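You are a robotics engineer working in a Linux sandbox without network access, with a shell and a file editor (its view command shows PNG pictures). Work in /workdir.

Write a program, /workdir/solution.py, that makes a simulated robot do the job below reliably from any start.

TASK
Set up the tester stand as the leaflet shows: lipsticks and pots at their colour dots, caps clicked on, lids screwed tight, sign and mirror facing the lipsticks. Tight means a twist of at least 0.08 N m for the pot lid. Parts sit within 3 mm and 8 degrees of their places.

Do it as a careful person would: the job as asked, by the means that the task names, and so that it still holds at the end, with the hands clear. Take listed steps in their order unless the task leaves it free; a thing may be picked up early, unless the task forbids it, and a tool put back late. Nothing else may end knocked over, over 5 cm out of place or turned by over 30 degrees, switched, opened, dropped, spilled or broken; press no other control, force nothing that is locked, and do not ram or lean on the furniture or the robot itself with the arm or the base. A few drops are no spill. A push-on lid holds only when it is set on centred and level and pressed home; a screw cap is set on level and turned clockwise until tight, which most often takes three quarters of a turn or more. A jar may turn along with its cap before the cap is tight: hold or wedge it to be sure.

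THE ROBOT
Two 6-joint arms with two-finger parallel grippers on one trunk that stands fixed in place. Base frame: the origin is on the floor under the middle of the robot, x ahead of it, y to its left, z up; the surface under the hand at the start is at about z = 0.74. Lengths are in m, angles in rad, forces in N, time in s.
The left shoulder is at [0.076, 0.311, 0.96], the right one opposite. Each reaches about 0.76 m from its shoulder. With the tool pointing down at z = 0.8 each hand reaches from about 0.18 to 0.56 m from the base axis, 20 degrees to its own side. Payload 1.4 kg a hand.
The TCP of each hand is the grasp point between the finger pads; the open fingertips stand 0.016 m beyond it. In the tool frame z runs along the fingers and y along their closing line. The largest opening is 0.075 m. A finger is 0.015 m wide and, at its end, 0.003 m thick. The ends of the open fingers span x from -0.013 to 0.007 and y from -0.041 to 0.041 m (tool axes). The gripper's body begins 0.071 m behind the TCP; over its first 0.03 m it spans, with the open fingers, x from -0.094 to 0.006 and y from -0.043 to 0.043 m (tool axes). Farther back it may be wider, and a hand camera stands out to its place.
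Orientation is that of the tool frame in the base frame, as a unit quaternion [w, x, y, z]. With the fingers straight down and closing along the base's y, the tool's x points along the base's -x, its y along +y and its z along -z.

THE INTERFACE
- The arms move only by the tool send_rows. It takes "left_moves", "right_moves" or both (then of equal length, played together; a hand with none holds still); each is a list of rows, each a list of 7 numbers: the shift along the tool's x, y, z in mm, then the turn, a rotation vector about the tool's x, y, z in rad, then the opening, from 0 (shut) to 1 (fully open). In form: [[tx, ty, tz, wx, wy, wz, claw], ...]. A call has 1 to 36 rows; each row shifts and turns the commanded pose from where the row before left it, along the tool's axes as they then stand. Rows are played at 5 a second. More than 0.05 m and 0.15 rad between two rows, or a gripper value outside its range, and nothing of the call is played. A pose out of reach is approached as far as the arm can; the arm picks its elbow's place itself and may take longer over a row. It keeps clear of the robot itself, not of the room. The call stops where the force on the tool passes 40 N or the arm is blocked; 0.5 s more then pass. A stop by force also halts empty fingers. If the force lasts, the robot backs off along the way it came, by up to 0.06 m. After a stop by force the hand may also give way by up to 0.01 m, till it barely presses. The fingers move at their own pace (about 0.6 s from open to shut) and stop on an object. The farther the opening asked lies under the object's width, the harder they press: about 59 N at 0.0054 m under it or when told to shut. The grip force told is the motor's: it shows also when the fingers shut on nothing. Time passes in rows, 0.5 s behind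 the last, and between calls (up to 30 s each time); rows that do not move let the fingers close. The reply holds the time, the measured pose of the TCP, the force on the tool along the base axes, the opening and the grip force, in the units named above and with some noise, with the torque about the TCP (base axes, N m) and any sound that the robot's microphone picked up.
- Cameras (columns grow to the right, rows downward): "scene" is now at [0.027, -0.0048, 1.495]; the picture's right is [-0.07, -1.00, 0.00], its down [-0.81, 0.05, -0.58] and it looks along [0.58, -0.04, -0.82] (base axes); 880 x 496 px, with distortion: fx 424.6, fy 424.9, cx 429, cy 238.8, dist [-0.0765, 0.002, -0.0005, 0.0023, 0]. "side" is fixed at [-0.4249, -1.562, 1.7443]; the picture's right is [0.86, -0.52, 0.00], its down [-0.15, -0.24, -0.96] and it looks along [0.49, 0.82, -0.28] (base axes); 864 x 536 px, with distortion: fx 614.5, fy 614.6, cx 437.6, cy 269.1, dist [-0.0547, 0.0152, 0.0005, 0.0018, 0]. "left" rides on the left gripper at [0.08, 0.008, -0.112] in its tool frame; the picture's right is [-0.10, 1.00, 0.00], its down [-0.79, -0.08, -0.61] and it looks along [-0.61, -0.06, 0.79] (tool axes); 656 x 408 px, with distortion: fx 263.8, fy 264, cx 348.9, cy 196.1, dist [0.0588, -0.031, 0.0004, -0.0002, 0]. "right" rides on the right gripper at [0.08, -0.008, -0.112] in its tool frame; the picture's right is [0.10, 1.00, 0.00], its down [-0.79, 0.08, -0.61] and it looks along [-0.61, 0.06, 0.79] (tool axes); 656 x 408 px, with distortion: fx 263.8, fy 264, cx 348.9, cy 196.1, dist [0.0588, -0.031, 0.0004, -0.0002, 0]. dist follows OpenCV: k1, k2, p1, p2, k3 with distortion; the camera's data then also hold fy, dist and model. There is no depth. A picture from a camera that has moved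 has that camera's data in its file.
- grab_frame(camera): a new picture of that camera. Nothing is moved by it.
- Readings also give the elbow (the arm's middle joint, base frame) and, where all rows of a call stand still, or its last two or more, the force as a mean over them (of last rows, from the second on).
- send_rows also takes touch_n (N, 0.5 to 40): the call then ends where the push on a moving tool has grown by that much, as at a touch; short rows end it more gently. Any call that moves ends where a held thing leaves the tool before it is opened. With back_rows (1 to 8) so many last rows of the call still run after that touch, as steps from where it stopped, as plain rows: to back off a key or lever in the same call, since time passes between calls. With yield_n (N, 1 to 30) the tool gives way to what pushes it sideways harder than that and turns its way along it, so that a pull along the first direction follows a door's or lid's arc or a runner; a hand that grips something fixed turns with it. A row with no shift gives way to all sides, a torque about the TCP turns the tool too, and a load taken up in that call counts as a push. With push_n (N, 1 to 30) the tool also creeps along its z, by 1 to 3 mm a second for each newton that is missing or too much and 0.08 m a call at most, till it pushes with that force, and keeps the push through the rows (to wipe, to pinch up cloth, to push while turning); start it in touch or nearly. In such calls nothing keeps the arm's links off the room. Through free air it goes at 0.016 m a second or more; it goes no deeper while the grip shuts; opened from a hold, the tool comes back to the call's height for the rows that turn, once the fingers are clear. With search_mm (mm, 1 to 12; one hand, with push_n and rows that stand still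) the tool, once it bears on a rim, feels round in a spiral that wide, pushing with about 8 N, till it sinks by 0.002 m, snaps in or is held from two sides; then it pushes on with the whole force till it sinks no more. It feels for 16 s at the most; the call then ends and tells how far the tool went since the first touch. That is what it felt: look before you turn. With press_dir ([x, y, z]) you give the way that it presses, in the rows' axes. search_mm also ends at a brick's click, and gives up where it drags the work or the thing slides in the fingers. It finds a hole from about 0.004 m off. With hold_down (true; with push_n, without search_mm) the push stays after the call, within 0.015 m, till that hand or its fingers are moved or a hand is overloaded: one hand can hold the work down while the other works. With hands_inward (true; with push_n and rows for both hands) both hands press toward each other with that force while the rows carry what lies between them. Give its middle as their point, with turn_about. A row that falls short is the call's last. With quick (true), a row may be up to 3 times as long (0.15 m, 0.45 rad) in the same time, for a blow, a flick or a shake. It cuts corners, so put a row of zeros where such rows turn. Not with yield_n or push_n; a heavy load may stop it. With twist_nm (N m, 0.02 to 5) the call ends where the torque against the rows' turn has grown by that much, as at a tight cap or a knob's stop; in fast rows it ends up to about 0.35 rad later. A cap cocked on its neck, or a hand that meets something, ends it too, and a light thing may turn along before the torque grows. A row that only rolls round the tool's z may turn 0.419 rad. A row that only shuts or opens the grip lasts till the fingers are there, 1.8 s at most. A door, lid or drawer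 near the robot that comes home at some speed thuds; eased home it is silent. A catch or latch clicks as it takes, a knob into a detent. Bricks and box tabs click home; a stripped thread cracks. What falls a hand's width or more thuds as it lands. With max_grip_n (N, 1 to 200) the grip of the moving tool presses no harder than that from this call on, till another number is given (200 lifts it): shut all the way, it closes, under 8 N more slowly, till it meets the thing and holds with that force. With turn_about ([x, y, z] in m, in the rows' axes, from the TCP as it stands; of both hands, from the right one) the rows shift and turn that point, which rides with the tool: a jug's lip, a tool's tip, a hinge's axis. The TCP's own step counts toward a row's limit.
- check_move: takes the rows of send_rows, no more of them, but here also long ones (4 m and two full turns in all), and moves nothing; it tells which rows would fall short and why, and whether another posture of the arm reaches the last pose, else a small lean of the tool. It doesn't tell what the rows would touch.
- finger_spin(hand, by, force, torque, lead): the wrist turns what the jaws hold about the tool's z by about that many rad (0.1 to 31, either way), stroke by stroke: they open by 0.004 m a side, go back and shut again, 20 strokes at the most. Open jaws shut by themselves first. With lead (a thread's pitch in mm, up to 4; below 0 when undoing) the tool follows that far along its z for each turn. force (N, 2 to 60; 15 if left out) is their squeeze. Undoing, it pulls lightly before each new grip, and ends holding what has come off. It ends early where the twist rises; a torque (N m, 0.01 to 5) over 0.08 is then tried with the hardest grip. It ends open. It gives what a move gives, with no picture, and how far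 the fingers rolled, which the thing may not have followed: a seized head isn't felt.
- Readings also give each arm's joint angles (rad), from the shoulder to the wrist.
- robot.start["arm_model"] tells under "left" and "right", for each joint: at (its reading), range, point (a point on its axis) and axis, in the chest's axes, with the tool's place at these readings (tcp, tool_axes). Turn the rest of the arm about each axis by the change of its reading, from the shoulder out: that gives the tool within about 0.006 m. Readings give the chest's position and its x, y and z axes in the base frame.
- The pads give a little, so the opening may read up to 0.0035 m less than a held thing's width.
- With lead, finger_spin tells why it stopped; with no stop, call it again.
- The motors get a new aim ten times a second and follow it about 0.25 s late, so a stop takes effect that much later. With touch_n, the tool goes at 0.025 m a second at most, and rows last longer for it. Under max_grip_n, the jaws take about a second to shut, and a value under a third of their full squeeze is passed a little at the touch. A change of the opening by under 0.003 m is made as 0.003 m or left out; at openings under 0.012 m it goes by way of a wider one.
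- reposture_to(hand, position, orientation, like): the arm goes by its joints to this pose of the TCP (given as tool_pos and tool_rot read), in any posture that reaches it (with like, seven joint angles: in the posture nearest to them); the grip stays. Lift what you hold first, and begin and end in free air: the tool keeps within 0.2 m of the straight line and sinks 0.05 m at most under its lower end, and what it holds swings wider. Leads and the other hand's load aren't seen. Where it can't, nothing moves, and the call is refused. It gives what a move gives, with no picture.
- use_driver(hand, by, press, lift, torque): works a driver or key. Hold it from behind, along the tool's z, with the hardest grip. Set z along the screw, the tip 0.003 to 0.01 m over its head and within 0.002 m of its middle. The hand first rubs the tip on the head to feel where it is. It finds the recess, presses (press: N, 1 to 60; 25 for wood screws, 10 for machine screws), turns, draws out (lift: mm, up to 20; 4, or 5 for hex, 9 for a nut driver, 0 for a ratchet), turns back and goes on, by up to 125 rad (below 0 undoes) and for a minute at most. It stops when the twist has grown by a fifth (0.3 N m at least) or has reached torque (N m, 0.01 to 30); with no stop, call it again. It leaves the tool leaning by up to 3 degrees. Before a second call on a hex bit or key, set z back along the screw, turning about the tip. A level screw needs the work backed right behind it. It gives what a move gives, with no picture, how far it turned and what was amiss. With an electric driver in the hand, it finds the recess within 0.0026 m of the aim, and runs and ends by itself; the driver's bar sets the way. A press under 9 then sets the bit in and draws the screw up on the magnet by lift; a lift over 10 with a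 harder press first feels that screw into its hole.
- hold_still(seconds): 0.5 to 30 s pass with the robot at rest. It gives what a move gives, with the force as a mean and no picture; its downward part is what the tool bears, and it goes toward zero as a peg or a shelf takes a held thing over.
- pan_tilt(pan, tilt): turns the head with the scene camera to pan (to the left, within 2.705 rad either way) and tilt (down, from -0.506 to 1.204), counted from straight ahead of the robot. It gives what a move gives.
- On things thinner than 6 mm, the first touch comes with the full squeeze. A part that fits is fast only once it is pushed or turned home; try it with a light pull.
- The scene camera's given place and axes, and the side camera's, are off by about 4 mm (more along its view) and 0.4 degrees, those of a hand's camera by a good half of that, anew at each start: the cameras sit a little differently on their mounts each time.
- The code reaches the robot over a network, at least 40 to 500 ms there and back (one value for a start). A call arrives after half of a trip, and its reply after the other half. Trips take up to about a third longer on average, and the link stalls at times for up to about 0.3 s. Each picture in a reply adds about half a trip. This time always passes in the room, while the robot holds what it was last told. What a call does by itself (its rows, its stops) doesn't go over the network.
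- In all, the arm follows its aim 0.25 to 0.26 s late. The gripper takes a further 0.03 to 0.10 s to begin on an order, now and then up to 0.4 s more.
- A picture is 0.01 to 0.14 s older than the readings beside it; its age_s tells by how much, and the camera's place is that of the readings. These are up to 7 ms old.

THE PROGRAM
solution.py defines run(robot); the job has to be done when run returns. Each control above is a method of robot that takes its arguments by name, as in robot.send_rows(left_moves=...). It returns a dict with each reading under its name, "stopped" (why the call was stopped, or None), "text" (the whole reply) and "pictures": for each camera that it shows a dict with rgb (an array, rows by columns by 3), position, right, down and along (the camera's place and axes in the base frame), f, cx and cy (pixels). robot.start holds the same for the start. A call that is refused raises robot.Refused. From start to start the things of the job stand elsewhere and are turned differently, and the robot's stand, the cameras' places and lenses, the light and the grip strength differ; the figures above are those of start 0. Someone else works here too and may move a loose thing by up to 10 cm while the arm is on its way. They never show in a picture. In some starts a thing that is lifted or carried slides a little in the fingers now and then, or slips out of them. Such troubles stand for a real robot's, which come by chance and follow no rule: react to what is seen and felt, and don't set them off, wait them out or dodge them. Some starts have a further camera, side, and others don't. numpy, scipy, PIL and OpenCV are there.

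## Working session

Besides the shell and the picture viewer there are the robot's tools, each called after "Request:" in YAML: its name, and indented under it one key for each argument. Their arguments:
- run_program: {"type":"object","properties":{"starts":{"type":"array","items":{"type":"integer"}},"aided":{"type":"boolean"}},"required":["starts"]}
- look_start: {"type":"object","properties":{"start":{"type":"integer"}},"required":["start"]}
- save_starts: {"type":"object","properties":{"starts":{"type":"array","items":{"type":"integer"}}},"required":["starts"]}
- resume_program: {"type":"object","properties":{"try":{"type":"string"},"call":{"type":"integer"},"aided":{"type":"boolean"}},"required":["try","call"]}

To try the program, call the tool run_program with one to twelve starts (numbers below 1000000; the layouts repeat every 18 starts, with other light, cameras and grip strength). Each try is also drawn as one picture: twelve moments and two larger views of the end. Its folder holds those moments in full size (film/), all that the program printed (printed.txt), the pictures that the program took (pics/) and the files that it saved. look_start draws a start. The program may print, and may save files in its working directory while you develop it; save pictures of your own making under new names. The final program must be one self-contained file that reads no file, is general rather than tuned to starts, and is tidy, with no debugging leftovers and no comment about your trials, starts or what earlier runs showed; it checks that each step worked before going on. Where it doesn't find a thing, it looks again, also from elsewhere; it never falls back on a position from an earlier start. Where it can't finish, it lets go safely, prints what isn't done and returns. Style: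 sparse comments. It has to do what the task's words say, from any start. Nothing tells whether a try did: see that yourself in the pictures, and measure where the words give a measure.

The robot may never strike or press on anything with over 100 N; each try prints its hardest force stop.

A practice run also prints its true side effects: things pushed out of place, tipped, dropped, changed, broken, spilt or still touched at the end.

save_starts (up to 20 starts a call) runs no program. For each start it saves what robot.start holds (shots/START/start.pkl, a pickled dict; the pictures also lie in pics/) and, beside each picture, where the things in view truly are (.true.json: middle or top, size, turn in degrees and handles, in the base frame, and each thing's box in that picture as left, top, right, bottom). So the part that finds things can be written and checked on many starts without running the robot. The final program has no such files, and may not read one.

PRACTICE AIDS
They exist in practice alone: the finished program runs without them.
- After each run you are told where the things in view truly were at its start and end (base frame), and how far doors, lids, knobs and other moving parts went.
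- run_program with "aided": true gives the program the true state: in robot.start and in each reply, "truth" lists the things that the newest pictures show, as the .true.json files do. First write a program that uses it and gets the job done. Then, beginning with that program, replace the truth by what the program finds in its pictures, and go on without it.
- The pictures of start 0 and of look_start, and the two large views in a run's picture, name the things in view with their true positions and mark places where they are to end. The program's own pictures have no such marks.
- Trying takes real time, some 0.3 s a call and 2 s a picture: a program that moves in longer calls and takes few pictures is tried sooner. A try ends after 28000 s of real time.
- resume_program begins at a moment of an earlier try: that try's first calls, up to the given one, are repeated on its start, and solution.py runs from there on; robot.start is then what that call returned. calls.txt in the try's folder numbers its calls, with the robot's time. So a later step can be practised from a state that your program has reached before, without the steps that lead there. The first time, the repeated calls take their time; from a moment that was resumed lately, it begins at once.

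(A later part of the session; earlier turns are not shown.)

```bash
cd /workdir; ls; wc -l src/*; cat build.sh; cat ed.py
```

```text
all8.sh
build.sh
calX.npy
colours.pkl
cr.py
dg.py
dims.py
drops.py
ed.py
ev.sh
exp
explib.py
fl.py
ins.py
jl.py
kin.py
lg.py
lib.py
mont.py
o1.pkl
o1.txt
o2.pkl
o2.txt
old
ov.py
p1.py
pics
plates.pkl
pv.py
recal.pkl
rp.py
rs.py
runs
shots
sightings.pkl
sl.py
slt.py
sm.py
solution.py
src
st.py
standfit.pkl
standfit.py
standfit2.pkl
start0
t.py
t10.py
t11.py
t12.py
t13.py
t2.py
t20.py
t21.py
t22.py
t23.py
t24.py
t25.py
t26.py
t27.py
t28.py
t29.py
t3.py
t30.py
t31.py
t32.py
t33.py
t34.py
t4.py
t40.py
t41.py
t42.py
t43.py
t44.py
t45.py
t46.py
t47.py
t48.py
t49.py
t5.py
t50.py
t51.py
t6.py
t7.py
t8.py
t9.py
v
views.pkl
vis0.py
    92 src/a_base.py
   228 src/b_arm.py
   175 src/c_view.py
   157 src/d_stand.py
   220 src/e_parts.py
   188 src/e_search.py
    58 src/f_space.py
   275 src/g_kinds.py
   190 src/h_cell.py
   185 src/i_plan.py
    52 src/j_stand.py
   131 src/k_hand.py
   225 src/l_fit.py
   222 src/m_job.py
   115 src/z_dev.py
  2513 total
#!/bin/bash
# build.sh [experiment file]: assembles solution.py
cd /workdir; cat src/[a-y]_*.py $1 src/z_dev.py > solution.py; python -c "import ast;ast.parse(open('solution.py').read())"
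def sub(f,*pairs):
    s=open('/workdir/src/'+f).read()
    for a,b in zip(pairs[::2],pairs[1::2]):
        assert s.count(a)==1,(f,a,s.count(a))
        s=s.replace(a,b)
    open('/workdir/src/'+f,'w').write(s)
def cut(f,a,b,new):
    s=open('/workdir/src/'+f).read()
    i=s.index(a);j=s.index(b,i) if b else len(s)
    open('/workdir/src/'+f,'w').write(s[:i]+new+s[j:])
```

```bash
cd /workdir; cat src/a_base.py src/b_arm.py src/c_view.py
```

```text
"""Sets up the tester stand: pots and lids, swab cup, lipsticks and caps, mirror and sign."""
import contextlib
import copy
import functools
import itertools

import cv2
import numpy as np
from scipy.optimize import least_squares
from scipy.spatial import ConvexHull
from scipy.spatial.transform import Rotation

cv2.setNumThreads(1)

MM = 0.001
TABLE = 0.74
EX, EY, EZ = np.eye(3)


class Setback(Exception):
    """A step did not work and can be tried again."""


# ---------------------------------------------------------------- geometry

def rot(vector):
    return cv2.Rodrigues(np.asarray(vector, float))[0]


def rotvec(R):
    return Rotation.from_matrix(R).as_rotvec()


def frame(p=(0, 0, 0), R=np.eye(3)):
    T = np.eye(4)
    T[:3, :3], T[:3, 3] = R, p
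    return T


def twist(x):
    return frame(x[:3], rot(x[3:]))


def untwist(T):
    return np.r_[T[:3, 3], rotvec(T[:3, :3])]


def inv(T):
    return frame(-T[:3, 3] @ T[:3, :3], T[:3, :3].T)


def apply(T, points):
    return points @ T[:3, :3].T + T[:3, 3]


def shifted(T, by):
    return frame(T[:3, 3] + by, T[:3, :3])


def upright(x, y, z, yaw=0.0):
    return frame((x, y, z), rot(yaw * EZ))


def heading(v):
    return np.arctan2(v[1], v[0])


def wrap(angle, period=2 * np.pi):
    return (angle + period / 2) % period - period / 2


def norm(v):
    return np.linalg.norm(v, axis=-1)


def unit(v):
    return v / np.maximum(norm(v), 1e-12)[..., None]


def pointing(azimuth, tilt, roll=0.0):
    """Tool axes with the fingers leaning from straight down toward the azimuth."""
    return rot(azimuth * EZ) @ rot((np.pi - tilt) * EY) @ rot(roll * EZ)


def gauss_newton(residual, x, steps):
    for _ in range(steps):
        r = residual(x)
        J = np.stack([(residual(x + 1e-6 * e) - r) / 1e-6 for e in np.eye(len(x))], 1)
        x = x - np.linalg.lstsq(J, r, rcond=None)[0]
    return x, J


# ---------------------------------------------------------------- arms

UPPER, FORE, ELBOW = 0.264, np.hypot(0.245, 0.06), np.arctan2(0.06, 0.245)
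WRIST_TO_TCP = frame((0.1663, 0, -0.044), rot(np.pi / 2 * EY))
Q_LOW = np.array([-2.2, -1.48, 0.56, -1.49, 0.09, -2.0])
Q_HIGH = np.array([2.2, 2.0, 2.98, 1.49, 3.05, 2.0])
Q_MIDDLE = np.array([0.3, 0.65, 1.4, 0.9, 1.57, 0])
LAG = np.array([[-5.5, -26, -20, -17, -14, -14], [5.5, 20, 12, 17, 14, 14]]) * 1e-3
STIFFNESS = np.array([90, 90, 90, 10, 10, 10])
BACKLASH = np.array([3.5, 1.1, 0.3, 0.6, 1.9, 1.3]) * 1e-3
# joint offsets, joint gains, shift of the tool, lean of the shoulder, shift and turn of the camera
CALIBRATION_MEAN = np.array([0, 10, -10, 8, 0, 0, 0, 6, -1, -7, -1, 3, 2, 0, 0, 2, -15, 0, 0, 0, -2, 2, 1]) * 1e-3
CALIBRATION_SIGMA = np.array([12, 10, 18, 48, 32, 36, 4, 6, 5, 4, 5, 3, 6, 6, 2, 7, 7, 2, 3, 3, 4, 4, 4]) * 1e-3
OPEN = 0.075
FAST, SLOW, CREEP = 0.036, 0.012, 0.004


def forward(side, q):
    T = frame((0.06, -0.3 * side, 0.96), rot(side * q[0] * EZ)) @ frame(0.02 * EX, rot(q[1] * EY))
    T = T @ frame(UPPER * EZ, rot((q[2] - np.pi / 2) * EY)) @ frame((0.245, 0, 0.06), rot(q[3] * EY))
    return T @ frame(0.074 * EX, rot(side * (np.pi / 2 - q[4]) * EZ) @ rot(side * q[5] * EX)) @ WRIST_TO_TCP


def backward(side, T):
    wrist = T @ inv(WRIST_TO_TCP)
    w = wrist[:3, 3] - (0.06, -0.3 * side, 0.96)
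    azimuth = heading(w)
    R = rot(-azimuth * EZ) @ wrist[:3, :3]
    pitch, yaw = np.arctan2(-R[2, 0], R[0, 0]), np.arcsin(np.clip(R[1, 0], -1, 1))
    roll = np.arctan2(-R[1, 2], R[1, 1])
    x, z = np.hypot(w[0], w[1]) - 0.02 - 0.074 * np.cos(pitch), w[2] + 0.074 * np.sin(pitch)
    d = np.hypot(x, z)
    if not 0.08 < d < UPPER + FORE:
        return None
    shoulder = np.arctan2(x, z) - np.arccos((UPPER ** 2 + d * d - FORE ** 2) / (2 * UPPER * d))
    elbow = np.pi + ELBOW - np.arccos((UPPER ** 2 + FORE ** 2 - d * d) / (2 * UPPER * FORE))
    return np.array([side * azimuth, shoulder, elbow, pitch - shoulder - elbow + np.pi / 2,
                     np.pi / 2 - side * yaw, side * roll])


class Arm:
    """Joint-wise control that takes out the joints' friction, on a model calibrated by the hand camera."""

    def __init__(self, robot, name):
        self.robot, self.name = robot, name
        self.side = s = -1 if name == "left" else 1
        self.base = np.array([0.06, -0.3 * s, 0])
        axes = np.array([[0.0973 * s, 0.9953, 0], [-0.7869, 0.0769 * s, -0.6123], [-0.6094, 0.0596 * s, 0.7907]])
        self.nominal_mount = frame((0.08, -0.008 * s, -0.112), rot(rotvec(axes.T)))
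        self.tune(CALIBRATION_MEAN)
        self.lag, self.snaps, self.span, self.slipped = LAG.copy(), 0, 0, False
        self.read(robot.start)
        self.command, self.aim, self.opening = self.q, forward(s, self.q), self.width
        self.held, self.calls = None, 0

    def read(self, reply):
        self.reply = reply
        self.snaps += "heard: snap" in reply["text"]
        self.slipped |= "left the tool" in reply["text"]
        self.width = reply[self.name + "_gripper_width"]
        self.force = np.array(reply[self.name + "_force"])
        q, p = np.delete(reply[self.name + "_joint angles"], 2), reply[self.name + "_tool_pos"]
        self.q = gauss_newton(lambda y: np.r_[(forward(self.side, y)[:3, 3] - p) * 4, y - q], q, 1)[0]

    def drag(self):
        return np.tanh((self.command - self.q) / 0.005)

    def tune(self, x):
        lean, middle = frame(R=rot(np.r_[x[15:17], 0])), forward(self.side, Q_MIDDLE)[:3, 3]
        self.shoulder = shifted(lean, middle + x[12:15] - apply(lean, forward(self.side, Q_MIDDLE + x[:6])[:3, 3]))
        self.x, self.mount = x, self.nominal_mount @ twist(x[17:])

    def model(self, q, drag):
        return self.shoulder @ forward(self.side, q + self.x[:6] + self.x[6:12] * (q - Q_MIDDLE) - BACKLASH * drag)

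    def pose(self):
        return self.model(self.q, self.drag())

    def joints(self, T, overroll=0.0):
        """The readings at which the tool truly has this pose, or None if it is out of reach."""
        q = backward(self.side, inv(self.shoulder) @ T)
        if q is None:
            return None
        q = (q - self.x[:6] + self.x[6:12] * Q_MIDDLE) / (1 + self.x[6:12])
        within = np.clip(q, Q_LOW, Q_HIGH)
        return within if (within == q)[:5].all() and abs(within - q)[5] <= overroll else None

    def room(self, q):
        """How far the hand is from the robot's own body, as the robot reckons it."""
        T = forward(self.side, q)
        if T[0, 3] > 0.4:
            return 0.05
        points = np.vstack([apply(T, hand_points(0.03)), apply(forward(self.side, np.r_[q[:5], 0]), WRIST_POINTS)])
        return clearance(points, [ROBOT_PLATE, solid(frame(self.base + (-0.04, 0, 0.9)), (0.16, 0.1, 0.35))], 0.05)

    def nearest(self, T):
        """Joints that bring the TCP to its place in T with the least outward lean, or else as near as can be."""
        axis = unit(np.cross(T[:3, 3] - self.base, EZ))
        for lean in np.arange(0, 0.9, 0.015):
            q = self.joints(frame(T[:3, 3], rot(axis * lean) @ T[:3, :3]), 0.2)
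            if q is not None:
                return q
        print("NOTE out of reach")
        return least_squares(lambda y: untwist(inv(T) @ self.model(y, 0)) * (1, 1, 1, 0.05, 0.05, 0.05),
                             np.clip(self.q, Q_LOW, Q_HIGH), bounds=(Q_LOW, Q_HIGH), max_nfev=30).x

    def check_hold(self):
        if self.span and (self.slipped or abs(self.width - self.span) > 2.5 * MM):
            self.span = 0
            raise Setback("the %s has slipped from the fingers" % self.held.kind.name)

    def send(self, commands, **options):
        self.check_hold()
        stopped = self.play(commands, **options)
        self.check_hold()
        return stopped

    def play(self, commands, **options):
        """Plays one row for each joint command; returns what stopped it."""
        for first in range(0, len(commands), 36):
            chunk = commands[first:first + 36]
            rows = []
            for q in chunk:
                row = np.round(untwist(inv(self.aim) @ forward(self.side, q)), 4)
                self.aim = self.aim @ twist(row)
                rows.append([*np.round(row * (1e3, 1e3, 1e3, 1, 1, 1), 4).tolist(), min(self.opening / OPEN, 1.0)])
            try:
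                reply = self.robot.send_rows(**{self.name + "_moves": rows}, **options)
            except self.robot.Refused as refusal:
                self.anchor()
                return str(refusal)
            self.command, self.calls = chunk[-1], self.calls + 1
            self.read(reply)
            if reply["stopped"] or "out of reach" in reply["text"]:
                self.anchor()
                return reply["stopped"] or "the arm fell short"
        return None

    def anchor(self):
        """Makes the command known again after the robot has changed it by itself."""
        self.command = np.clip(self.q, Q_LOW - 0.2 * np.eye(6)[2], Q_HIGH)
        self.aim, self.calls = forward(self.side, self.command), 0
        with contextlib.suppress(self.robot.Refused):
            self.read(self.robot.reposture_to(
                hand=self.name, position=self.aim[:3, 3].tolist(), like=np.insert(self.command, 2, 0).tolist(),
                orientation=np.roll(Rotation.from_matrix(self.aim[:3, :3]).as_quat(), 1).tolist()))

    def between(self, a, b, step, ease):
        A, B = forward(self.side, a), forward(self.side, b)
        rows = max(norm(B[:3, 3] - A[:3, 3]) / step, norm(rotvec(A[:3, :3].T @ B[:3, :3])) / min(0.12, step * 8),
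                   np.abs(b - a).max() / min(0.16, step * 8), 1e-3)
        at = np.linspace(0, 1, int(np.ceil(rows)) + 1)[1:]
        if ease:
            at = np.r_[at[:-1], 1 - at[0] * np.array([0.45, 0.15, 0.03, 0] if step == FAST else [0.3, 0])]
        return [a + (b - a) * t for t in at]

    def load(self, q):
        """How much more than usual each joint's friction is; the shoulder's grows with the reach."""
        return 1 + 2.3 * (norm((forward(self.side, q) @ inv(WRIST_TO_TCP))[:2, 3] - self.base[:2]) - 0.35) * np.eye(6)[1]

    def drive(self, path, step, learn=False, **options):
        """Goes through joint targets; each joint is commanded ahead by what its friction takes, which can be
        learned from a slow move through free air."""
        commands, run = [self.command], np.zeros(6)
        last, lead = self.q, self.command - self.q
        for i, q in enumerate(path):
            ahead = np.where(np.abs(q - last) > 1e-4, np.where(q > last, self.lag[1], self.lag[0]) * self.load(q), lead)
            if step < FAST and np.abs(ahead - lead).max() > 0.01:
                commands += self.between(commands[-1], last + ahead, 0.03, False)
            commands += self.between(commands[-1], q + ahead, step, i == len(path) - 1 and step > CREEP)
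            run = np.where(run * (q - last) < 0, 0, run) + q - last
            last, lead = q, ahead
        stopped = self.send(commands[1:], **options)
        if learn and not stopped:
            change = np.clip((self.command - self.q) / self.load(self.q) - self.lag, -0.008, 0.008)
            self.lag = np.clip(self.lag + 0.35 * np.array([run < -0.006, run > 0.006]) * change, LAG - 0.7 * LAG[1], LAG + 0.7 * LAG[1])
        return stopped

    def move(self, poses, step=FAST, **options):
        stopped = self.drive([self.nearest(T) for T in poses], step, **options)
        if stopped:
            raise Setback("the arm was stopped: " + stopped)

    def line(self, T, step=SLOW, **options):
        """Goes straight to T; joints that would hardly move are left alone."""
        start = self.pose()
        d = untwist(inv(start) @ T)
        count = int(norm(d[:3]) / 0.03 + norm(d[3:]) / 0.3) + 1
        path = np.array([self.nearest(start @ twist(d * i / count)) for i in range(1, count + 1)])
        path = np.where(np.ptp(path, axis=0) < 0.006, path[-1], path)
        change = path - (self.q - BACKLASH * self.drag())
        change[:, np.abs(change).max(0) < (0.002, 0.002, 0.002, 0.002, 0.002, 0.008)] = 0
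        return self.drive(self.q + change, step, **options)

    def wrist_step(self, shift):
        """The turn of the wrist that moves the held part's foot sideways by this much."""
        ways = np.eye(6)[3:5]
        J = np.stack([((self.model(self.q + 1e-4 * way, 0) - self.model(self.q, 0)) @ self.hold)[:2, 3] / 1e-4 for way in ways], 1)
        return np.linalg.solve(J, shift[:2]) @ ways

    def push(self, force):
        """Bears on what the tool touches with this force, without the soft wrist giving way."""
        J = np.stack([(self.model(self.q + 1e-4 * way, 0) - self.model(self.q, 0))[:3, 3] / 1e-4 for way in np.eye(6)])
        give = J @ force / STIFFNESS
        return self.send(self.between(self.command, self.q + give + np.clip(give, *self.lag), SLOW, True))

    def relax(self):
        self.send(self.between(self.command, self.q + np.clip(self.command - self.q, *self.lag / 2), 0.02, False))

    def grip(self, opening, force=200, rows=1):
        self.opening = opening
        self.send([self.command] * rows, max_grip_n=force)
        return self.width

    def look(self):
        for _ in range(3):
            view = View(self.robot.grab_frame(camera=self.name)["pictures"][self.name])
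            if norm(untwist(inv(view.T) @ forward(self.side, self.q) @ self.nominal_mount)[3:]) < 0.009:
                break
            print("moving")
            self.send([self.command])
        view.q, view.drag, view.width = self.q, self.drag(), self.width
        view.tool = self.pose()
        view.T = view.tool @ self.mount
        view.hide_fingers()
        return view


# ---------------------------------------------------------------- pictures

# along the finger: z, x of its slanted back, its thickness
FINGER = np.array([[16, -4, 3], [3, -14, 4.5], [-12, -25, 7], [-34, -44, 14], [-47, -66, 18], [-56, -94, 21],
                   [-71, -94, 22]]) * MM
FINGER_FRONT = 6 * MM
WOOD = np.array([180, 160, 128])


def sample(image, uv):
    flat = uv.reshape(-1, uv.shape[-2], 2).astype(np.float32)
    values = cv2.remap(image, flat, None, cv2.INTER_LINEAR, borderMode=cv2.BORDER_REPLICATE)
    return values.reshape(uv.shape[:-1] + image.shape[2:])


def balanced(rgb):
    """The picture with its colours scaled so that the table top looks like WOOD."""
    pixels = rgb[::4, ::4].reshape(-1, 3) + 1.0
    green, blue = pixels[:, 1] / pixels[:, 0], pixels[:, 2] / pixels[:, 0]
    wood = pixels[(np.abs(green - 0.84) < 0.1) & (np.abs(blue - 0.6) < 0.13) & (pixels[:, 0] > 60)]
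    if len(wood) < 200:
        return rgb
    bright = wood[wood[:, 0] >= np.median(wood[:, 0])]
    return np.clip(rgb * (WOOD / np.median(bright, 0)).astype(np.float32) + 0.5, 0, 255).astype(np.uint8)


class View:
    """A picture with the pose T of its camera (x right, y down, z ahead)."""

    def __init__(self, picture):
        axes = np.array([picture["right"], picture["down"], picture["along"]]).T
        self.T = frame(picture["position"], rot(rotvec(axes)))
        self.f = np.array([picture["f"], picture.get("fy", picture["f"])])
        self.c = np.array([picture["cx"], picture["cy"]])
        self.dist = picture.get("dist", [0] * 5)
        self.rgb = balanced(picture["rgb"])
        self.free = np.zeros(self.rgb.shape[:2], np.uint8)
        self.free[3:-3, 3:-3] = 1

    def project(self, points):
        Q = (points - self.T[:3, 3]) @ self.T[:3, :3]
        depth = np.maximum(Q[..., 2], 0.01)
        x, y = Q[..., 0] / depth, Q[..., 1] / depth
        k1, k2, p1, p2 = self.dist[:4]
        r = np.minimum(x * x + y * y, 2.6)
        gain = 1 + k1 * r + k2 * r * r + 2 * (p1 * y + p2 * x)
        return np.stack([x * gain + p2 * r, y * gain + p1 * r], -1) * self.f + self.c

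    def sees(self, points):
        return sample(self.free, self.project(points)) > 0

    def hide(self, points, margin=3):
        hull = cv2.convexHull(np.clip(self.project(points), -3000, 3000).astype(np.int32))
        cv2.fillConvexPoly(self.free, hull, 0)
        cv2.polylines(self.free, [hull], True, 0, 2 * margin)

    def copy(self):
        view = copy.copy(self)
        view.free = self.free.copy()
        return view

    def hide_fingers(self):
        for side in (-1, 1):
            for pair in zip(FINGER, FINGER[1:]):
                self.hide(apply(self.tool, np.array([[x, side * (self.width / 2 + y), z] for z, back, thick in pair
                                                     for x in (FINGER_FRONT, back) for y in (0, thick)])), 5)
        body = itertools.product((-0.094, 0.008), (-0.05, 0.05), (-0.06, -0.1))
        self.hide(apply(self.tool, np.array(list(body))))


@functools.lru_cache(6)
def smoothed(view):
    return cv2.GaussianBlur(view.rgb.astype(np.float32), (0, 0), 0.6)


def straight_edge(a, b, bright, count):
    """Rows of point, tangent and the way to the brighter side."""
    a, b = np.array(a) * MM, np.array(b) * MM
    along = np.linspace(0.1, 0.9, count) if count < 8 else np.linspace(0.04, 0.96, count)
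    return np.c_[a + along[:, None] * (b - a), np.tile(np.r_[unit(b - a), bright], (count, 1))]


def round_edge(centre, radius, bright, count):
    a = (np.arange(count) + 0.5) * 2 * np.pi / count
    out = np.c_[np.cos(a), np.sin(a), 0 * a]
    return np.c_[(out * radius + centre) * MM, np.cross(EZ, out), out * bright]


def box_edge(x0, x1, y0, y1, z, bright, nx, ny):
    return np.vstack([straight_edge((x0, y0, z), (x1, y0, z), -bright * EY, nx),
                      straight_edge((x0, y1, z), (x1, y1, z), bright * EY, nx),
                      straight_edge((x0, y0, z), (x0, y1, z), -bright * EX, ny),
                      straight_edge((x1, y0, z), (x1, y1, z), bright * EX, ny)])


def behind_boxes(points, eye, boxes):
    d = eye - points
    d = np.where(np.abs(d) < 1e-9, 1e-9, d)[:, None]
    t0, t1 = (boxes[:, 0] + 2e-4 - points[:, None]) / d, (boxes[:, 1] - 2e-4 - points[:, None]) / d
    enter, leave = np.minimum(t0, t1).max(2), np.maximum(t0, t1).min(2)
    return ((enter < leave) & (leave > 0) & (enter < 1)).any(1)


def image_edges(view, edges, T):
    uv = view.project(apply(T, edges[:, :3]))
    tangent = unit(view.project(apply(T, edges[:, :3] + 1e-4 * edges[:, 3:6])) - uv)
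    normal = tangent[:, ::-1] * (1, -1)
    bright = view.project(apply(T, edges[:, :3] + 1e-4 * edges[:, 6:9])) - uv
    return uv, normal * np.sign((bright * normal).sum(1))[:, None]


def nearest_peak(strength, offsets, reach):
    """For each profile of edge strengths, the offset and height of the peak that is strong and near."""
    inner = strength[:, 1:-1]
    peaks = (inner >= strength[:, 2:]) & (inner >= strength[:, :-2])
    merit = np.where(peaks, np.sqrt(np.maximum(inner, 0)) * np.exp(-0.5 * (offsets[1:-1] / reach) ** 2), 0)
    i, rows = merit.argmax(1) + 1, np.arange(len(merit))
    a, b, c = strength[rows, i - 1], strength[rows, i], strength[rows, i + 1]
    fraction = 0.5 * (a - c) / np.minimum(a - 2 * b + c, -1e-6)
    return offsets[i] + fraction * (offsets[1] - offsets[0]), np.where(merit.max(1) > 0, b, 0)


def edge_misses(view, edges, T, reach):
    """For each edge, how far off it lies in the picture, how strong it is, and how it moves with T."""
    uv, normal = image_edges(view, edges, T)
    offsets = np.arange(-reach - 1, reach + 1.01, 0.5)
    line = uv[:, None] + offsets[:, None] * normal[:, None]
    profile = sample(smoothed(view), line)
    rise = profile[:, 2:] - profile[:, :-2]
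    strength = rise.mean(2)
    if edges.shape[1] > 9:
        paints, gap = edges[:, 9:].astype(int), 1.3 * normal[:, None]
        inside, outside = (likeness(paints, sample(view.rgb, line[:, 1:-1] + way)) for way in (gap, -gap))
        strength = (norm(rise) / 1.7 - 1.5) * np.clip(0.25 + inside - outside, 0, 1)
    miss, height = nearest_peak(strength, offsets[1:-1], reach)
    return np.c_[miss, height, np.stack([((view.project(apply(T @ twist(1e-5 * e), edges[:, :3])) - uv) * normal).sum(1)
                                         for e in np.eye(6)], 1) / 1e-5]


def firmness(sigma):
    return np.diag(np.asarray(sigma) ** -2.0)


def fit_edges(sights, T, prior, stiffness, reaches):
    """Fits a pose to pairs of view and edges; returns it, its information matrix and the share of edges found."""
    for reach in reaches:
        rows = np.vstack([edge_misses(view, edges, T, reach) for view, edges in sights])
        miss, height, J = rows[:, 0], rows[:, 1], rows[:, 2:]
        away, step = untwist(inv(prior) @ T), np.zeros(6)
        for _ in range(5):
            weight = np.clip((height - 1.5) / 10, 0, 1) / (1 + (4 * (miss - J @ step) / reach) ** 2) ** 2
            H = J.T @ (J * weight[:, None])
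            step = np.linalg.solve(H + stiffness, J.T @ (weight * miss) - stiffness @ away)
        T = T @ twist(step)
    return T, H, np.mean((np.abs(miss) < 0.7) & (height > 2.5))


def slide_edges(view, edges, poses, reach):
    """Of the poses, the one whose edges match best after a shift in the picture; and that shift."""
    smooth = cv2.GaussianBlur(np.log(smoothed(view).mean(2) + 20), (0, 0), 1.3)
    gradient = np.dstack([cv2.Sobel(smooth, cv2.CV_32F, 1, 0), cv2.Sobel(smooth, cv2.CV_32F, 0, 1)])
    gradient *= (view.free / (norm(gradient) + 0.25))[..., None]
    gx, gy = np.pad(gradient.transpose(2, 0, 1), ((0, 0), (reach, reach), (reach, reach)))
    size, best = 2 * reach + 1, (-np.inf,)
    for T in poses:
        uv, normal = image_edges(view, edges, T)
        inside = (uv > 0).all(1) & (uv < np.array(view.free.shape[::-1]) - 1).all(1)
        score = np.zeros((size, size), np.float32)
        for (u, v), (a, b) in zip(uv[inside].round().astype(int), normal[inside].tolist()):
            score += a * gx[v:v + size, u:u + size] + b * gy[v:v + size, u:u + size]
        if score.max() > best[0]:
            best = score.max(), T, np.array(np.unravel_index(score.argmax(), score.shape))[::-1] - reach
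    return best[1:]
```

```bash
cd /workdir; cat src/d_stand.py src/j_stand.py
```

```text
# ---------------------------------------------------------------- the stand, in mm of its own frame

HOLES, HOLE_Y, STEP_TOP = (-100, -50, 0, 50, 100), -46, 26.4
POCKETS, RING, POCKET_Y, DECK, POCKET_TOP = (-98, -34, 30), 98, 10, 20, 34
RAILS, SLOT_Y, RAIL_TOP = ((-128.1, 32.2), (41, 131)), 63.4, 40


def stand_model():
    edges = [box_edge(-135, 135, -68.1, -24.2, STEP_TOP, -1, 30, 8),
             round_edge((RING, POCKET_Y, POCKET_TOP), 17.4, 1, 24),
             round_edge((RING, POCKET_Y, POCKET_TOP), 21.4, -1, 24)]
    boxes = [((-135, -68.1, 0), (135, -24.2, STEP_TOP)), ((-140, -75, 0), (140, 75, 6)),
             ((-135, -24, 0), (135, 55, DECK))]
    for x in HOLES:
        edges += [round_edge((x, HOLE_Y, STEP_TOP), 10, 1, 20), round_edge((x, -61.9, STEP_TOP), 4.7, 1, 10)]
    for x in POCKETS:
        edges.append(round_edge((x, POCKET_Y, DECK + 0.3), 4.6, 1, 10))
        for half, bright in ((18.8, 1), (23.1, -1)):
            edges.append(box_edge(x - half, x + half, POCKET_Y - half, POCKET_Y + half, POCKET_TOP, bright, 7, 7))
        for u, v in ((-21, 0), (21, 0), (0, -21), (0, 21)):
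            a, b = (2.1, 23.1) if u else (23.1, 2.1)
            boxes.append(((x + u - a, POCKET_Y + v - b, 0), (x + u + a, POCKET_Y + v + b, POCKET_TOP)))
    for x0, x1 in RAILS:
        count = int((x1 - x0) / 8)
        edges += [box_edge(x0, x1, 55.5, 72.9, RAIL_TOP, -1, count, 4),
                  box_edge(x0 + 4.1, x1 - 4.1, 60.9, 65.8, RAIL_TOP, 1, count, 2)]
        boxes.append(((x0, 55.5, 0), (x1, 72.9, RAIL_TOP)))
    return np.vstack(edges), np.array(boxes) * MM


STAND_EDGES, STAND_BOXES = stand_model()
STAND_OUTLINE = np.array([((-140, -75, 0), (140, 75, 7)), ((-135, -68, 0), (135, 55, STEP_TOP)),
                          ((-121, -13, 0), (120, 33, POCKET_TOP)), ((-128, 55, 0), (131, 73, RAIL_TOP))]) * MM


def fit_fingers(view):
    """The tool's pose as its fingers show it, with the information matrix and the share of edges that match."""
    inner = np.array([[4, 0, 16], [-4.9, 0, 16], [-12.2, 0, 8], [-18.7, 0, 0], [-24.9, 0, -10], [-32.5, 0, -22]])
    outer = np.array([[6, 2.9, 15], [6.6, 4.3, 5], [7.1, 5.6, -5], [7.6, 7.3, -15], [8.1, 11, -25]])
    tip = np.array([[6, 0.5, 16], [6, 1.3, 16]])
    edges = []
    for side in (-1, 1):
        for line, bright in ((inner, -side * EY), (outer, side * EY), (tip, EZ)):
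            line = (line + (view.width / MM / 2 + 0.4) * EY) * (1, side, 1)
            edges += [straight_edge(a, b, bright, 4) for a, b in zip(line, line[1:])]
    edges = np.vstack(edges)
    view.free[:] = 1
    T, shift = slide_edges(view, edges, [shifted(view.tool, view.T[:3, 2] * d) for d in np.arange(-9, 10, 3) * MM], 20)
    T = shifted(T, view.T[:3, :2] @ (shift / view.f * 0.145))
    return fit_edges([(view, edges)], T, view.tool, firmness([0.004] * 3 + [0.006] * 3), (4, 3, 2, 1.5, 1.5))


def stand_edges_in(view, T):
    points = STAND_EDGES[:, :3]
    return STAND_EDGES[view.sees(apply(T, points)) & ~behind_boxes(points, apply(inv(T), view.T[:3, 3]), STAND_BOXES)]


def fit_stand(view, prior, sigma, slide=0):
    """The stand's pose near the prior, its information matrix, and the share of its edges that match."""
    T, reaches = prior, (3, 2, 1.5, 1.5)
    if slide:
        along, eye = view.T[:3, 2], view.T[:3, 3]
        turns = np.radians(np.arange(-2, 2.1, 2) if slide < 25 else np.arange(-8, 8.1, 2))
        poses = [frame(eye + along * depth, rot(along * turn)) @ frame(-eye) @ prior
                 for turn in turns for depth in ((0,) if slide < 25 else (-0.012, 0, 0.012))]
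        edges = STAND_EDGES[~behind_boxes(STAND_EDGES[:, :3], apply(inv(T), eye), STAND_BOXES)]
        T, shift = slide_edges(view, edges[::2], poses, slide)
        points = apply(T, edges[::25, :3])
        goal = view.project(points) + shift
        swing = gauss_newton(lambda w: (view.project((points - eye) @ rot(w).T + eye) - goal).ravel(), np.zeros(3), 2)[0]
        T, reaches = frame(eye, rot(swing)) @ frame(-eye) @ T, (6, 5, 4, 3) + reaches
    edges = stand_edges_in(view, T)
    if len(edges) < 40:
        return prior, np.zeros((6, 6)), 0.0
    return fit_edges([(view, edges)], T, prior, firmness(sigma), reaches)


def flattened(T):
    return upright(T[0, 3], T[1, 3], TABLE, heading(T[:3, 0]))


class Floor:
    """A grid over the table on which pictures are laid flat."""

    def __init__(self, cell, x=(0.16, 0.82), y=(-0.66, 0.58)):
        self.cell = cell
        self.xy = np.dstack(np.meshgrid(np.arange(*x, cell), np.arange(*y, cell), indexing="ij"))

    def pixels(self, view, z):
        return view.project(np.dstack([self.xy, np.full(self.xy.shape[:2], z)]))

    def best(self, image, shape, radius, yaws, allowed):
        """Score, x, y and yaw of the best match for each yaw; shape gives the template from its own x and y."""
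        grid = np.arange(-int(radius / self.cell), int(radius / self.cell) + 1) * self.cell
        x, y = np.meshgrid(grid, grid, indexing="ij")
        for yaw in yaws:
            kernel = shape(np.cos(yaw) * x + np.sin(yaw) * y, np.cos(yaw) * y - np.sin(yaw) * x)
            score = cv2.filter2D(image, -1, np.float32(kernel)) * allowed
            at = np.unravel_index(score.argmax(), score.shape)
            yield score[at], *self.xy[at], yaw


def framed(half_x, half_y, rim):
    """Template of a rectangle against its surroundings."""
    def shape(x, y):
        out = np.maximum(np.abs(x) - half_x, np.abs(y) - half_y)
        inside, outside = out < 0, (out > 0) & (out < rim)
        return inside / inside.sum() - outside / outside.sum()
    return shape


def find_stand(view):
    floor = Floor(4 * MM)
    red, _, blue = cv2.split(sample(view.rgb.astype(np.float32), floor.pixels(view, TABLE + 0.025)))
    white = np.clip((blue / (red + 1) - 0.78) / 0.12, 0, 1) * np.clip((blue - 108) / 20, 0, 1)
    yaws, allowed = np.radians(np.arange(0, 180, 3)), (floor.xy[..., 0] < 0.68) & (np.abs(floor.xy[..., 1]) < 0.42)
    guesses = sorted(floor.best(white, framed(0.136, 0.072, 0.014), 0.18, yaws, allowed))
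    sigma = (0.03, 0.03, 0.005, 0.007, 0.007, 0.2)
    for _, x, y, yaw in guesses[:-13:-3]:
        fits = [fit_stand(view, upright(x, y, TABLE, yaw + turn), sigma, 8) for turn in (0, np.pi)]
        T, _, share = max(fits, key=lambda fit: fit[2])
        if share > 0.5:
            return T
    return None


def calibrate(arm, sightings, stands):
    """Fits the arm's model to sightings of the stand, and of the fingers (those without a stand)."""
    n, trust = len(arm.x), np.ones(len(sightings))

    def residual(y):
        arm.tune(y[:n])
        slack = y[n:].reshape(-1, 3)
        rows = [(arm.x - CALIBRATION_MEAN) / CALIBRATION_SIGMA, (slack / (0.0015, 0.0015, 0.004)).ravel()]
        for weight, (k, q, drag, seen, root) in zip(trust, sightings):
            target = inv(arm.mount)
            if k is not None:
                target = target @ inv(arm.model(q, drag)) @ stands[k] @ upright(*slack[k, :2], 0, slack[k, 2])
            rows.append(weight * root @ untwist(inv(seen) @ target))
        return np.concatenate(rows)

    y = np.r_[arm.x, np.zeros(3 * len(stands))]
    for step in range(5):
        y = gauss_newton(residual, y, 1)[0]
        misfit = norm(residual(y)[len(y):].reshape(-1, 6)) / trust
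        if step:
            if misfit.max() < 7:
                break
            trust = 1 / (1 + (misfit / 7) ** 4) ** 0.5
    return misfit


def sighting(k, view, T, H, noise):
    covariance = np.linalg.inv(H / 0.25 + np.eye(6)) + np.diag(np.square(noise))
    return k, view.q, view.drag, inv(view.T) @ T, np.linalg.cholesky(np.linalg.inv(covariance)).T


# ---------------------------------------------------------------- bringing the stand near

STAND_RIM = box_edge(-140, 140, -75, 75, 16, 1, 24, 12)[:, :3]


def work_place(table):
    """Where both arms reach every seat from above: near the robot, with the lipsticks in front."""
    obstacles = [solid(mat, MAT.size + 0.02 * EZ) for mat in table.mats] + [part.solid() for part in table.parts]
    places = [upright(x, y, TABLE, -np.pi / 2) for x in (0.333, 0.32) for y in np.arange(-0.07, 0.015, 0.01)]
    return min(places, key=lambda T: norm(T[:2, 3] - (0.333, -0.04)) - 4 * clearance(apply(T, STAND_RIM), obstacles, 0.018))


def stand_grips():
    """Cost, tool pose in the stand's frame, opening and width of the grips across the pockets' walls."""
    for tilt in np.radians((0, 10, 20, 30)):
        ways = [(0, -2, 0, azimuth, 0.046, 0.0264) for azimuth in (np.pi / 2, -np.pi / 2)]
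        ways += [(0.3, x, 0, azimuth, 0.062, 0.0462) for azimuth in (0, np.pi) for x in POCKETS[1:]]
        for cost, x, y, azimuth, opening, width in ways:
            R = pointing(azimuth, tilt)
            yield cost + tilt, frame(np.array([x, POCKET_Y + y, DECK + 4]) * MM - R[:, 2] * 0.015, R), opening, width


def stand_paths(start, goal):
    """Cost and poses of ways to the goal, or to a part of the turn toward it."""
    yaw, shift = heading(start[:3, 0]), (goal - start)[:2, 3]
    turn = wrap(heading(goal[:3, 0]) - yaw)
    for turn in {turn, turn - np.sign(turn) * 2 * np.pi if abs(turn) > 2.6 else turn}:
        for share, late, aside, back in itertools.product((1, 0.75, 0.5), (0.2, 0.5, 0.75), (0, 0.6), (0, 0.04)):
            yield 2 * (1 - share) * abs(turn) + back, [
                upright(*start[:2, 3] + shift * np.clip([t / (0.4 + late / 2), (t - aside) / (1 - aside)], 0, 1)
                        - (back * np.sin(np.pi * t ** 2), 0), TABLE, yaw + share * turn * np.clip((t - late) / (1 - late), 0, 1))
                for t in np.linspace(0, 1, 11)]


def plan_shift(table, arm, goal):
    obstacles = table.fixed + [part.solid() for part in table.parts]
    mats = [solid(shifted(mat, 0.012 * EZ), MAT.size) for mat in table.mats]
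    paths = [(cost + sum(20 * (0.02 - clearance(apply(T, STAND_RIM), obstacles, 0.02))
                         + 5 * (0.005 - clearance(apply(T, STAND_RIM), mats, 0.005)) for T in path[1:]), path)
             for cost, path in stand_paths(table.stand, goal)]
    best = None
    for cost, path in sorted(paths, key=lambda pair: pair[0]):
        for awkward, grip, opening, width in stand_grips():
            if best and best[0] <= cost + awkward:
                continue
            if all(arm.joints(shifted(T @ grip, z * EZ)) is not None for T in path for z in (0, 0.03)):
                gap = min(clearance(apply(T @ grip, hand_points(opening)), obstacles, 0.02) for T in path[::2])
                if gap > 0.006 and (not best or cost + awkward + 50 * (0.02 - gap) < best[0]):
                    best = cost + awkward + 50 * (0.02 - gap), arm, path, grip, opening, width
    return best
```

```bash
cd /workdir; cat src/m_job.py
```

```text
# ---------------------------------------------------------------- the job

class Job(Fitter):
    def __init__(self, robot):
        super().__init__(robot)
        self.tight, self.troubles, self.patience, self.capping = set(), 0, 36, None

    def prepare(self):
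        for arm in self.arms.values():
            arm.anchor()
            arm.opening = OPEN
            self.park(arm)
        view = self.locate_stand()
        for arm in self.arms.values():
            self.sight_fingers(arm)
            self.sight_stand(arm, SIGHTS)
            self.table.identify([view] + self.survey(arm), kinds_for(arm))

    def shift_stand(self, goal):
        plans = [plan for arm in self.arms.values() if (plan := plan_shift(self.table, arm, goal))]
        if not plans:
            raise Setback("the stand is out of reach")
        cost, arm, path, grip, opening, width = min(plans, key=lambda plan: plan[0])
        print("stand grip", arm.name, cost, grip[:3, 3], np.degrees(np.arccos(-grip[2, 2])), width)
        arm.opening = opening
        self.travel(arm, shifted(path[0] @ grip, 0.03 * EZ))
        for height in (0.018, 0):
            arm.line(shifted(self.see_stand(arm.look()) @ grip, height * EZ))
        miss = (arm.pose() - self.see_stand(arm.look()) @ grip)[:3, 3]
        print("stand miss", miss)
        if miss[2] > 0.008 or abs(arm.grip(0) - width) > 0.005:
            self.release(arm, min(opening, round(arm.width + 0.012, 3)))
            raise Setback("the grip missed the stand")
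        try:
            arm.line(shifted(arm.pose(), 0.016 * EZ))
            arm.move([shifted(T @ grip, 0.018 * EZ) for T in path[1:]], 0.02)
        finally:
            self.descend(arm, arm.pose()[2, 3] - grip[2, 3] - TABLE)
            self.release(arm, opening)

    def bring_stand(self):
        goal = work_place(self.table)
        for tolerance in (0.012, 0.012, 0.015, 0.02, 0.02, 0.025):
            off = untwist(inv(goal) @ self.table.stand)
            print("stand off", off)
            if norm(off[:2]) < tolerance and abs(off[5]) < 0.12:
                break
            try:
                self.shift_stand(goal)
            except Setback as setback:
                print(setback)
            self.locate_stand()
        for arm in self.arms.values():
            self.sight_stand(arm, SIGHTS[:3])

    def shows_in(self, arm, seat):
        if seat.kind in HOLDERS:
            return self.table.seated(seat, [self.locate_stand()])
        views = self.look_round(arm, Part(seat.kind, self.table.stand @ seat.T), [arm.look()])
        return self.table.seated(seat, self.aligned(views))

    def fit(self, arm, seat, spin):
        """Brings the held part into the seat; as long as it stays in the hand, a setback is tried again."""
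        way = {LIDS: self.start_thread, CAPS: self.press_on, THE_SIGN: self.slot_in, THE_MIRROR: self.slot_in}
        for tries_left in (1, 0):
            try:
                return way.get(seat.kind, self.insert)(arm, seat, spin)
            except Setback as setback:
                print("SETBACK in fit:", setback)
                if not tries_left or not arm.span:
                    raise
                self.locate_stand()

    def place(self, arm, part, seat, plan):
        """Moves the part to its seat, or to where it can be taken better."""
        _, grasp, goal, final = self.take(arm, part, seat, plan)
        self.attempt = goal @ grasp.square
        if not final:
            return self.set_down(arm, goal)
        spin = heading((inv(self.table.stand @ seat.T) @ goal)[:3, 0])
        self.capping = seat if part.kind is CAPS else None
        self.fit(arm, seat, spin)
        self.release(arm, round(grasp.width + 0.009, 3))
        part.T, part.seat = self.table.stand @ seat.T @ upright(0, 0, 0, spin), seat
        if not seat.beneath and not self.shows_in(arm, seat):
            part.seat = None
            raise Setback("the %s is not in its seat" % part.kind.name)

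    def bring(self, arm, part, seat, plan):
        for _ in range(5):
            print("=====", seat.kind.name, arm.name, "call", len(self.robot.log) - 1, self.robot.clock)
            self.place(arm, part, seat, plan)
            plan = not part.seat and Planner(self.table, arm, part).plan(seat)
            if not plan:
                break

    def easiest(self, parts, targets):
        """The arm, part, seat and plan of the easiest move of one of these parts toward its target."""
        best = None
        for arm in sorted(self.arms.values(), key=lambda arm: arm.name != parts[0].kind.hand):
            for part in sorted(parts, key=lambda part: (list(targets).index(part.kind), norm(part.middle() - arm.base))):
                plan = Planner(self.table, arm, part).plan(targets[part.kind])
                if plan and (not best or plan[0] < best[3][0]):
                    best = arm, part, targets[part.kind], plan
                if best and best[3][0] < 1.2:
                    break
            if best:
                break
        return best

    def choose(self, seats):
        """The next move toward one of these seats; what has fallen on the stand comes first."""
        targets, usual = {seat.kind: seat for seat in seats[::-1]}, self.table.margin
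        parts = [part for kind in targets for part in self.table.loose(kind)]
        fallen = [part for part in parts if not part.seat and self.table.on_stand(part)]
        for group, margin in ((fallen, usual), (fallen, min(usual, -2 * MM)), (parts, usual)):
            self.table.margin = margin
            if choice := group and self.easiest(group, targets):
                return choice
        return None

    def lost(self, seats):
        """Whether a part for one of these seats is missing."""
        return any(self.table.missing(seat.kind) and not (seat.kind is CAPS and self.table.loose(CAPS)) for seat in seats)

    def look_again(self, seats):
        """Empties the hands and finds the stand and the parts anew; after trouble, also in their seats and far off."""
        table, arm, thorough = self.table, self.arms[seats[0].kind.hand], self.troubles > 0
        sights = [(*hand.pose()[:2, 3], azimuth) for hand in self.arms.values() if hand.held for azimuth in (-20, 20)]
        for hand in self.arms.values():
            self.put_aside(hand)
        self.make_room(seats[0].kind)
        views, suspect = [self.locate_stand()], self.open_seats(seats) if thorough else []
        if thorough:
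            views += self.aligned(self.scan(arm, [(*apply(table.stand, x * EX)[:2], azimuth) for x, azimuth in ALONG_STAND]))
            sights += [(x, -y * arm.side, 0) for x, y in OUTSKIRTS]
        for seat in [seat for seat in suspect if seat.kind is LIDS]:
            if not table.seated(seat.beneath, views) and not table.seated(seat, views):
                table.parts.remove(table.sitter(seat.beneath))
                suspect.append(seat.beneath)
        table.identify(views + self.survey(arm, sights), kinds_for(arm), suspect)

    def make_room(self, kind):
        """The plate on this side may hide or hem in a part; once the lids are on, it can go to the sign's slot early."""
        seats = [SPARE_SLOT, *STEPS[-1]]
        stuck = kind not in HOLDERS and self.troubles > (3 if kind.hand == THE_MIRROR.hand else 7)
        if stuck and len(self.tight) == LIDS.count and not any(map(self.table.sitter, seats + STEPS[-2])):
            if choice := self.choose([seat for seat in seats if seat.kind.hand == kind.hand]):
                self.bring(*choice)

    def open_seats(self, seats):
        return [seat for seat in seats if not self.table.sitter(seat) and (not seat.beneath or self.table.sitter(seat.beneath))]

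    def loose_lids(self, seats):
        return [seat for seat in seats if seat.kind is LIDS and self.table.sitter(seat) and seat not in self.tight]

    def screw_down(self, arm, seat):
        """A lid that turns without end lies upside down, and is taken off again."""
        if self.tighten(arm, seat):
            self.tight.add(seat)
        else:
            print("NOTE flipped lid")
            lid, self.patience = self.table.sitter(seat), self.patience - 1
            lid.T, lid.seat = shifted(lid.flipped(), seat.depth * EZ), None

    def fill(self, seats):
        """Fills the seats, looking again after each setback, until troubles pile up without progress."""
        kind, self.troubles = seats[0].kind, 0
        arm, unsure = self.arms[kind.hand], kind is CAPS or self.lost(seats)
        for _ in range(8 * len(seats) + 12):
            wanted, self.attempt = self.open_seats(seats), None
            if not wanted and not self.loose_lids(seats) or self.troubles > 9 or self.patience <= 0:
                break
            self.table.margin = (2 if self.troubles < 4 else -2 if self.troubles < 6 else -5) * MM
            try:
                if unsure:
                    self.look_again(wanted or seats)
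                    if self.capping in wanted:
                        self.feel_for_cap(arm, self.capping)
                    unsure = False
                    mark(self)
                elif lids := self.loose_lids(seats):
                    self.screw_down(arm, lids[0])
                elif choice := self.choose(wanted):
                    self.bring(*choice)
                    self.troubles = 0 if choice[1].seat else self.troubles + 1
                else:
                    self.troubles += 1
                    raise Setback("no %s is in sight and in reach" % wanted[0].kind.name)
            except Setback as setback:
                print("SETBACK", setback, "call", len(self.robot.log) - 1)
                self.table.failures += [] if self.attempt is None else [self.attempt]
                self.troubles, self.patience, unsure = self.troubles + 1, self.patience - 1, True
        self.clear_hands(self.put_aside)

    def undone(self):
        seats = [seat for step in STEPS for seat in step]
        if not self.table:
            return ["everything"]
        return ([seat.kind.name + " not in place" for seat in seats if not self.table.sitter(seat)]
                + ["lid not tight"] * len(self.loose_lids(seats)))

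    def clear_hands(self, *actions):
        for arm, action in itertools.product(self.arms.values(), actions):
            try:
                action(arm)
            except Setback as setback:
                print("While clearing the hands:", setback)


def run(robot):
    job = Job(robot)
    try:
        job.prepare()
        job.bring_stand()
        for seats in STEPS[:-2] * 2 + STEPS[-2:] * 2:
            mark(job)
            job.fill(seats)
    except (Setback, robot.Refused) as trouble:
        print("Had to stop:", trouble)
    job.clear_hands(job.put_aside, job.park)
    say("Not done: " + "; ".join(job.undone()) if job.undone() else "The tester stand is set up.")
```

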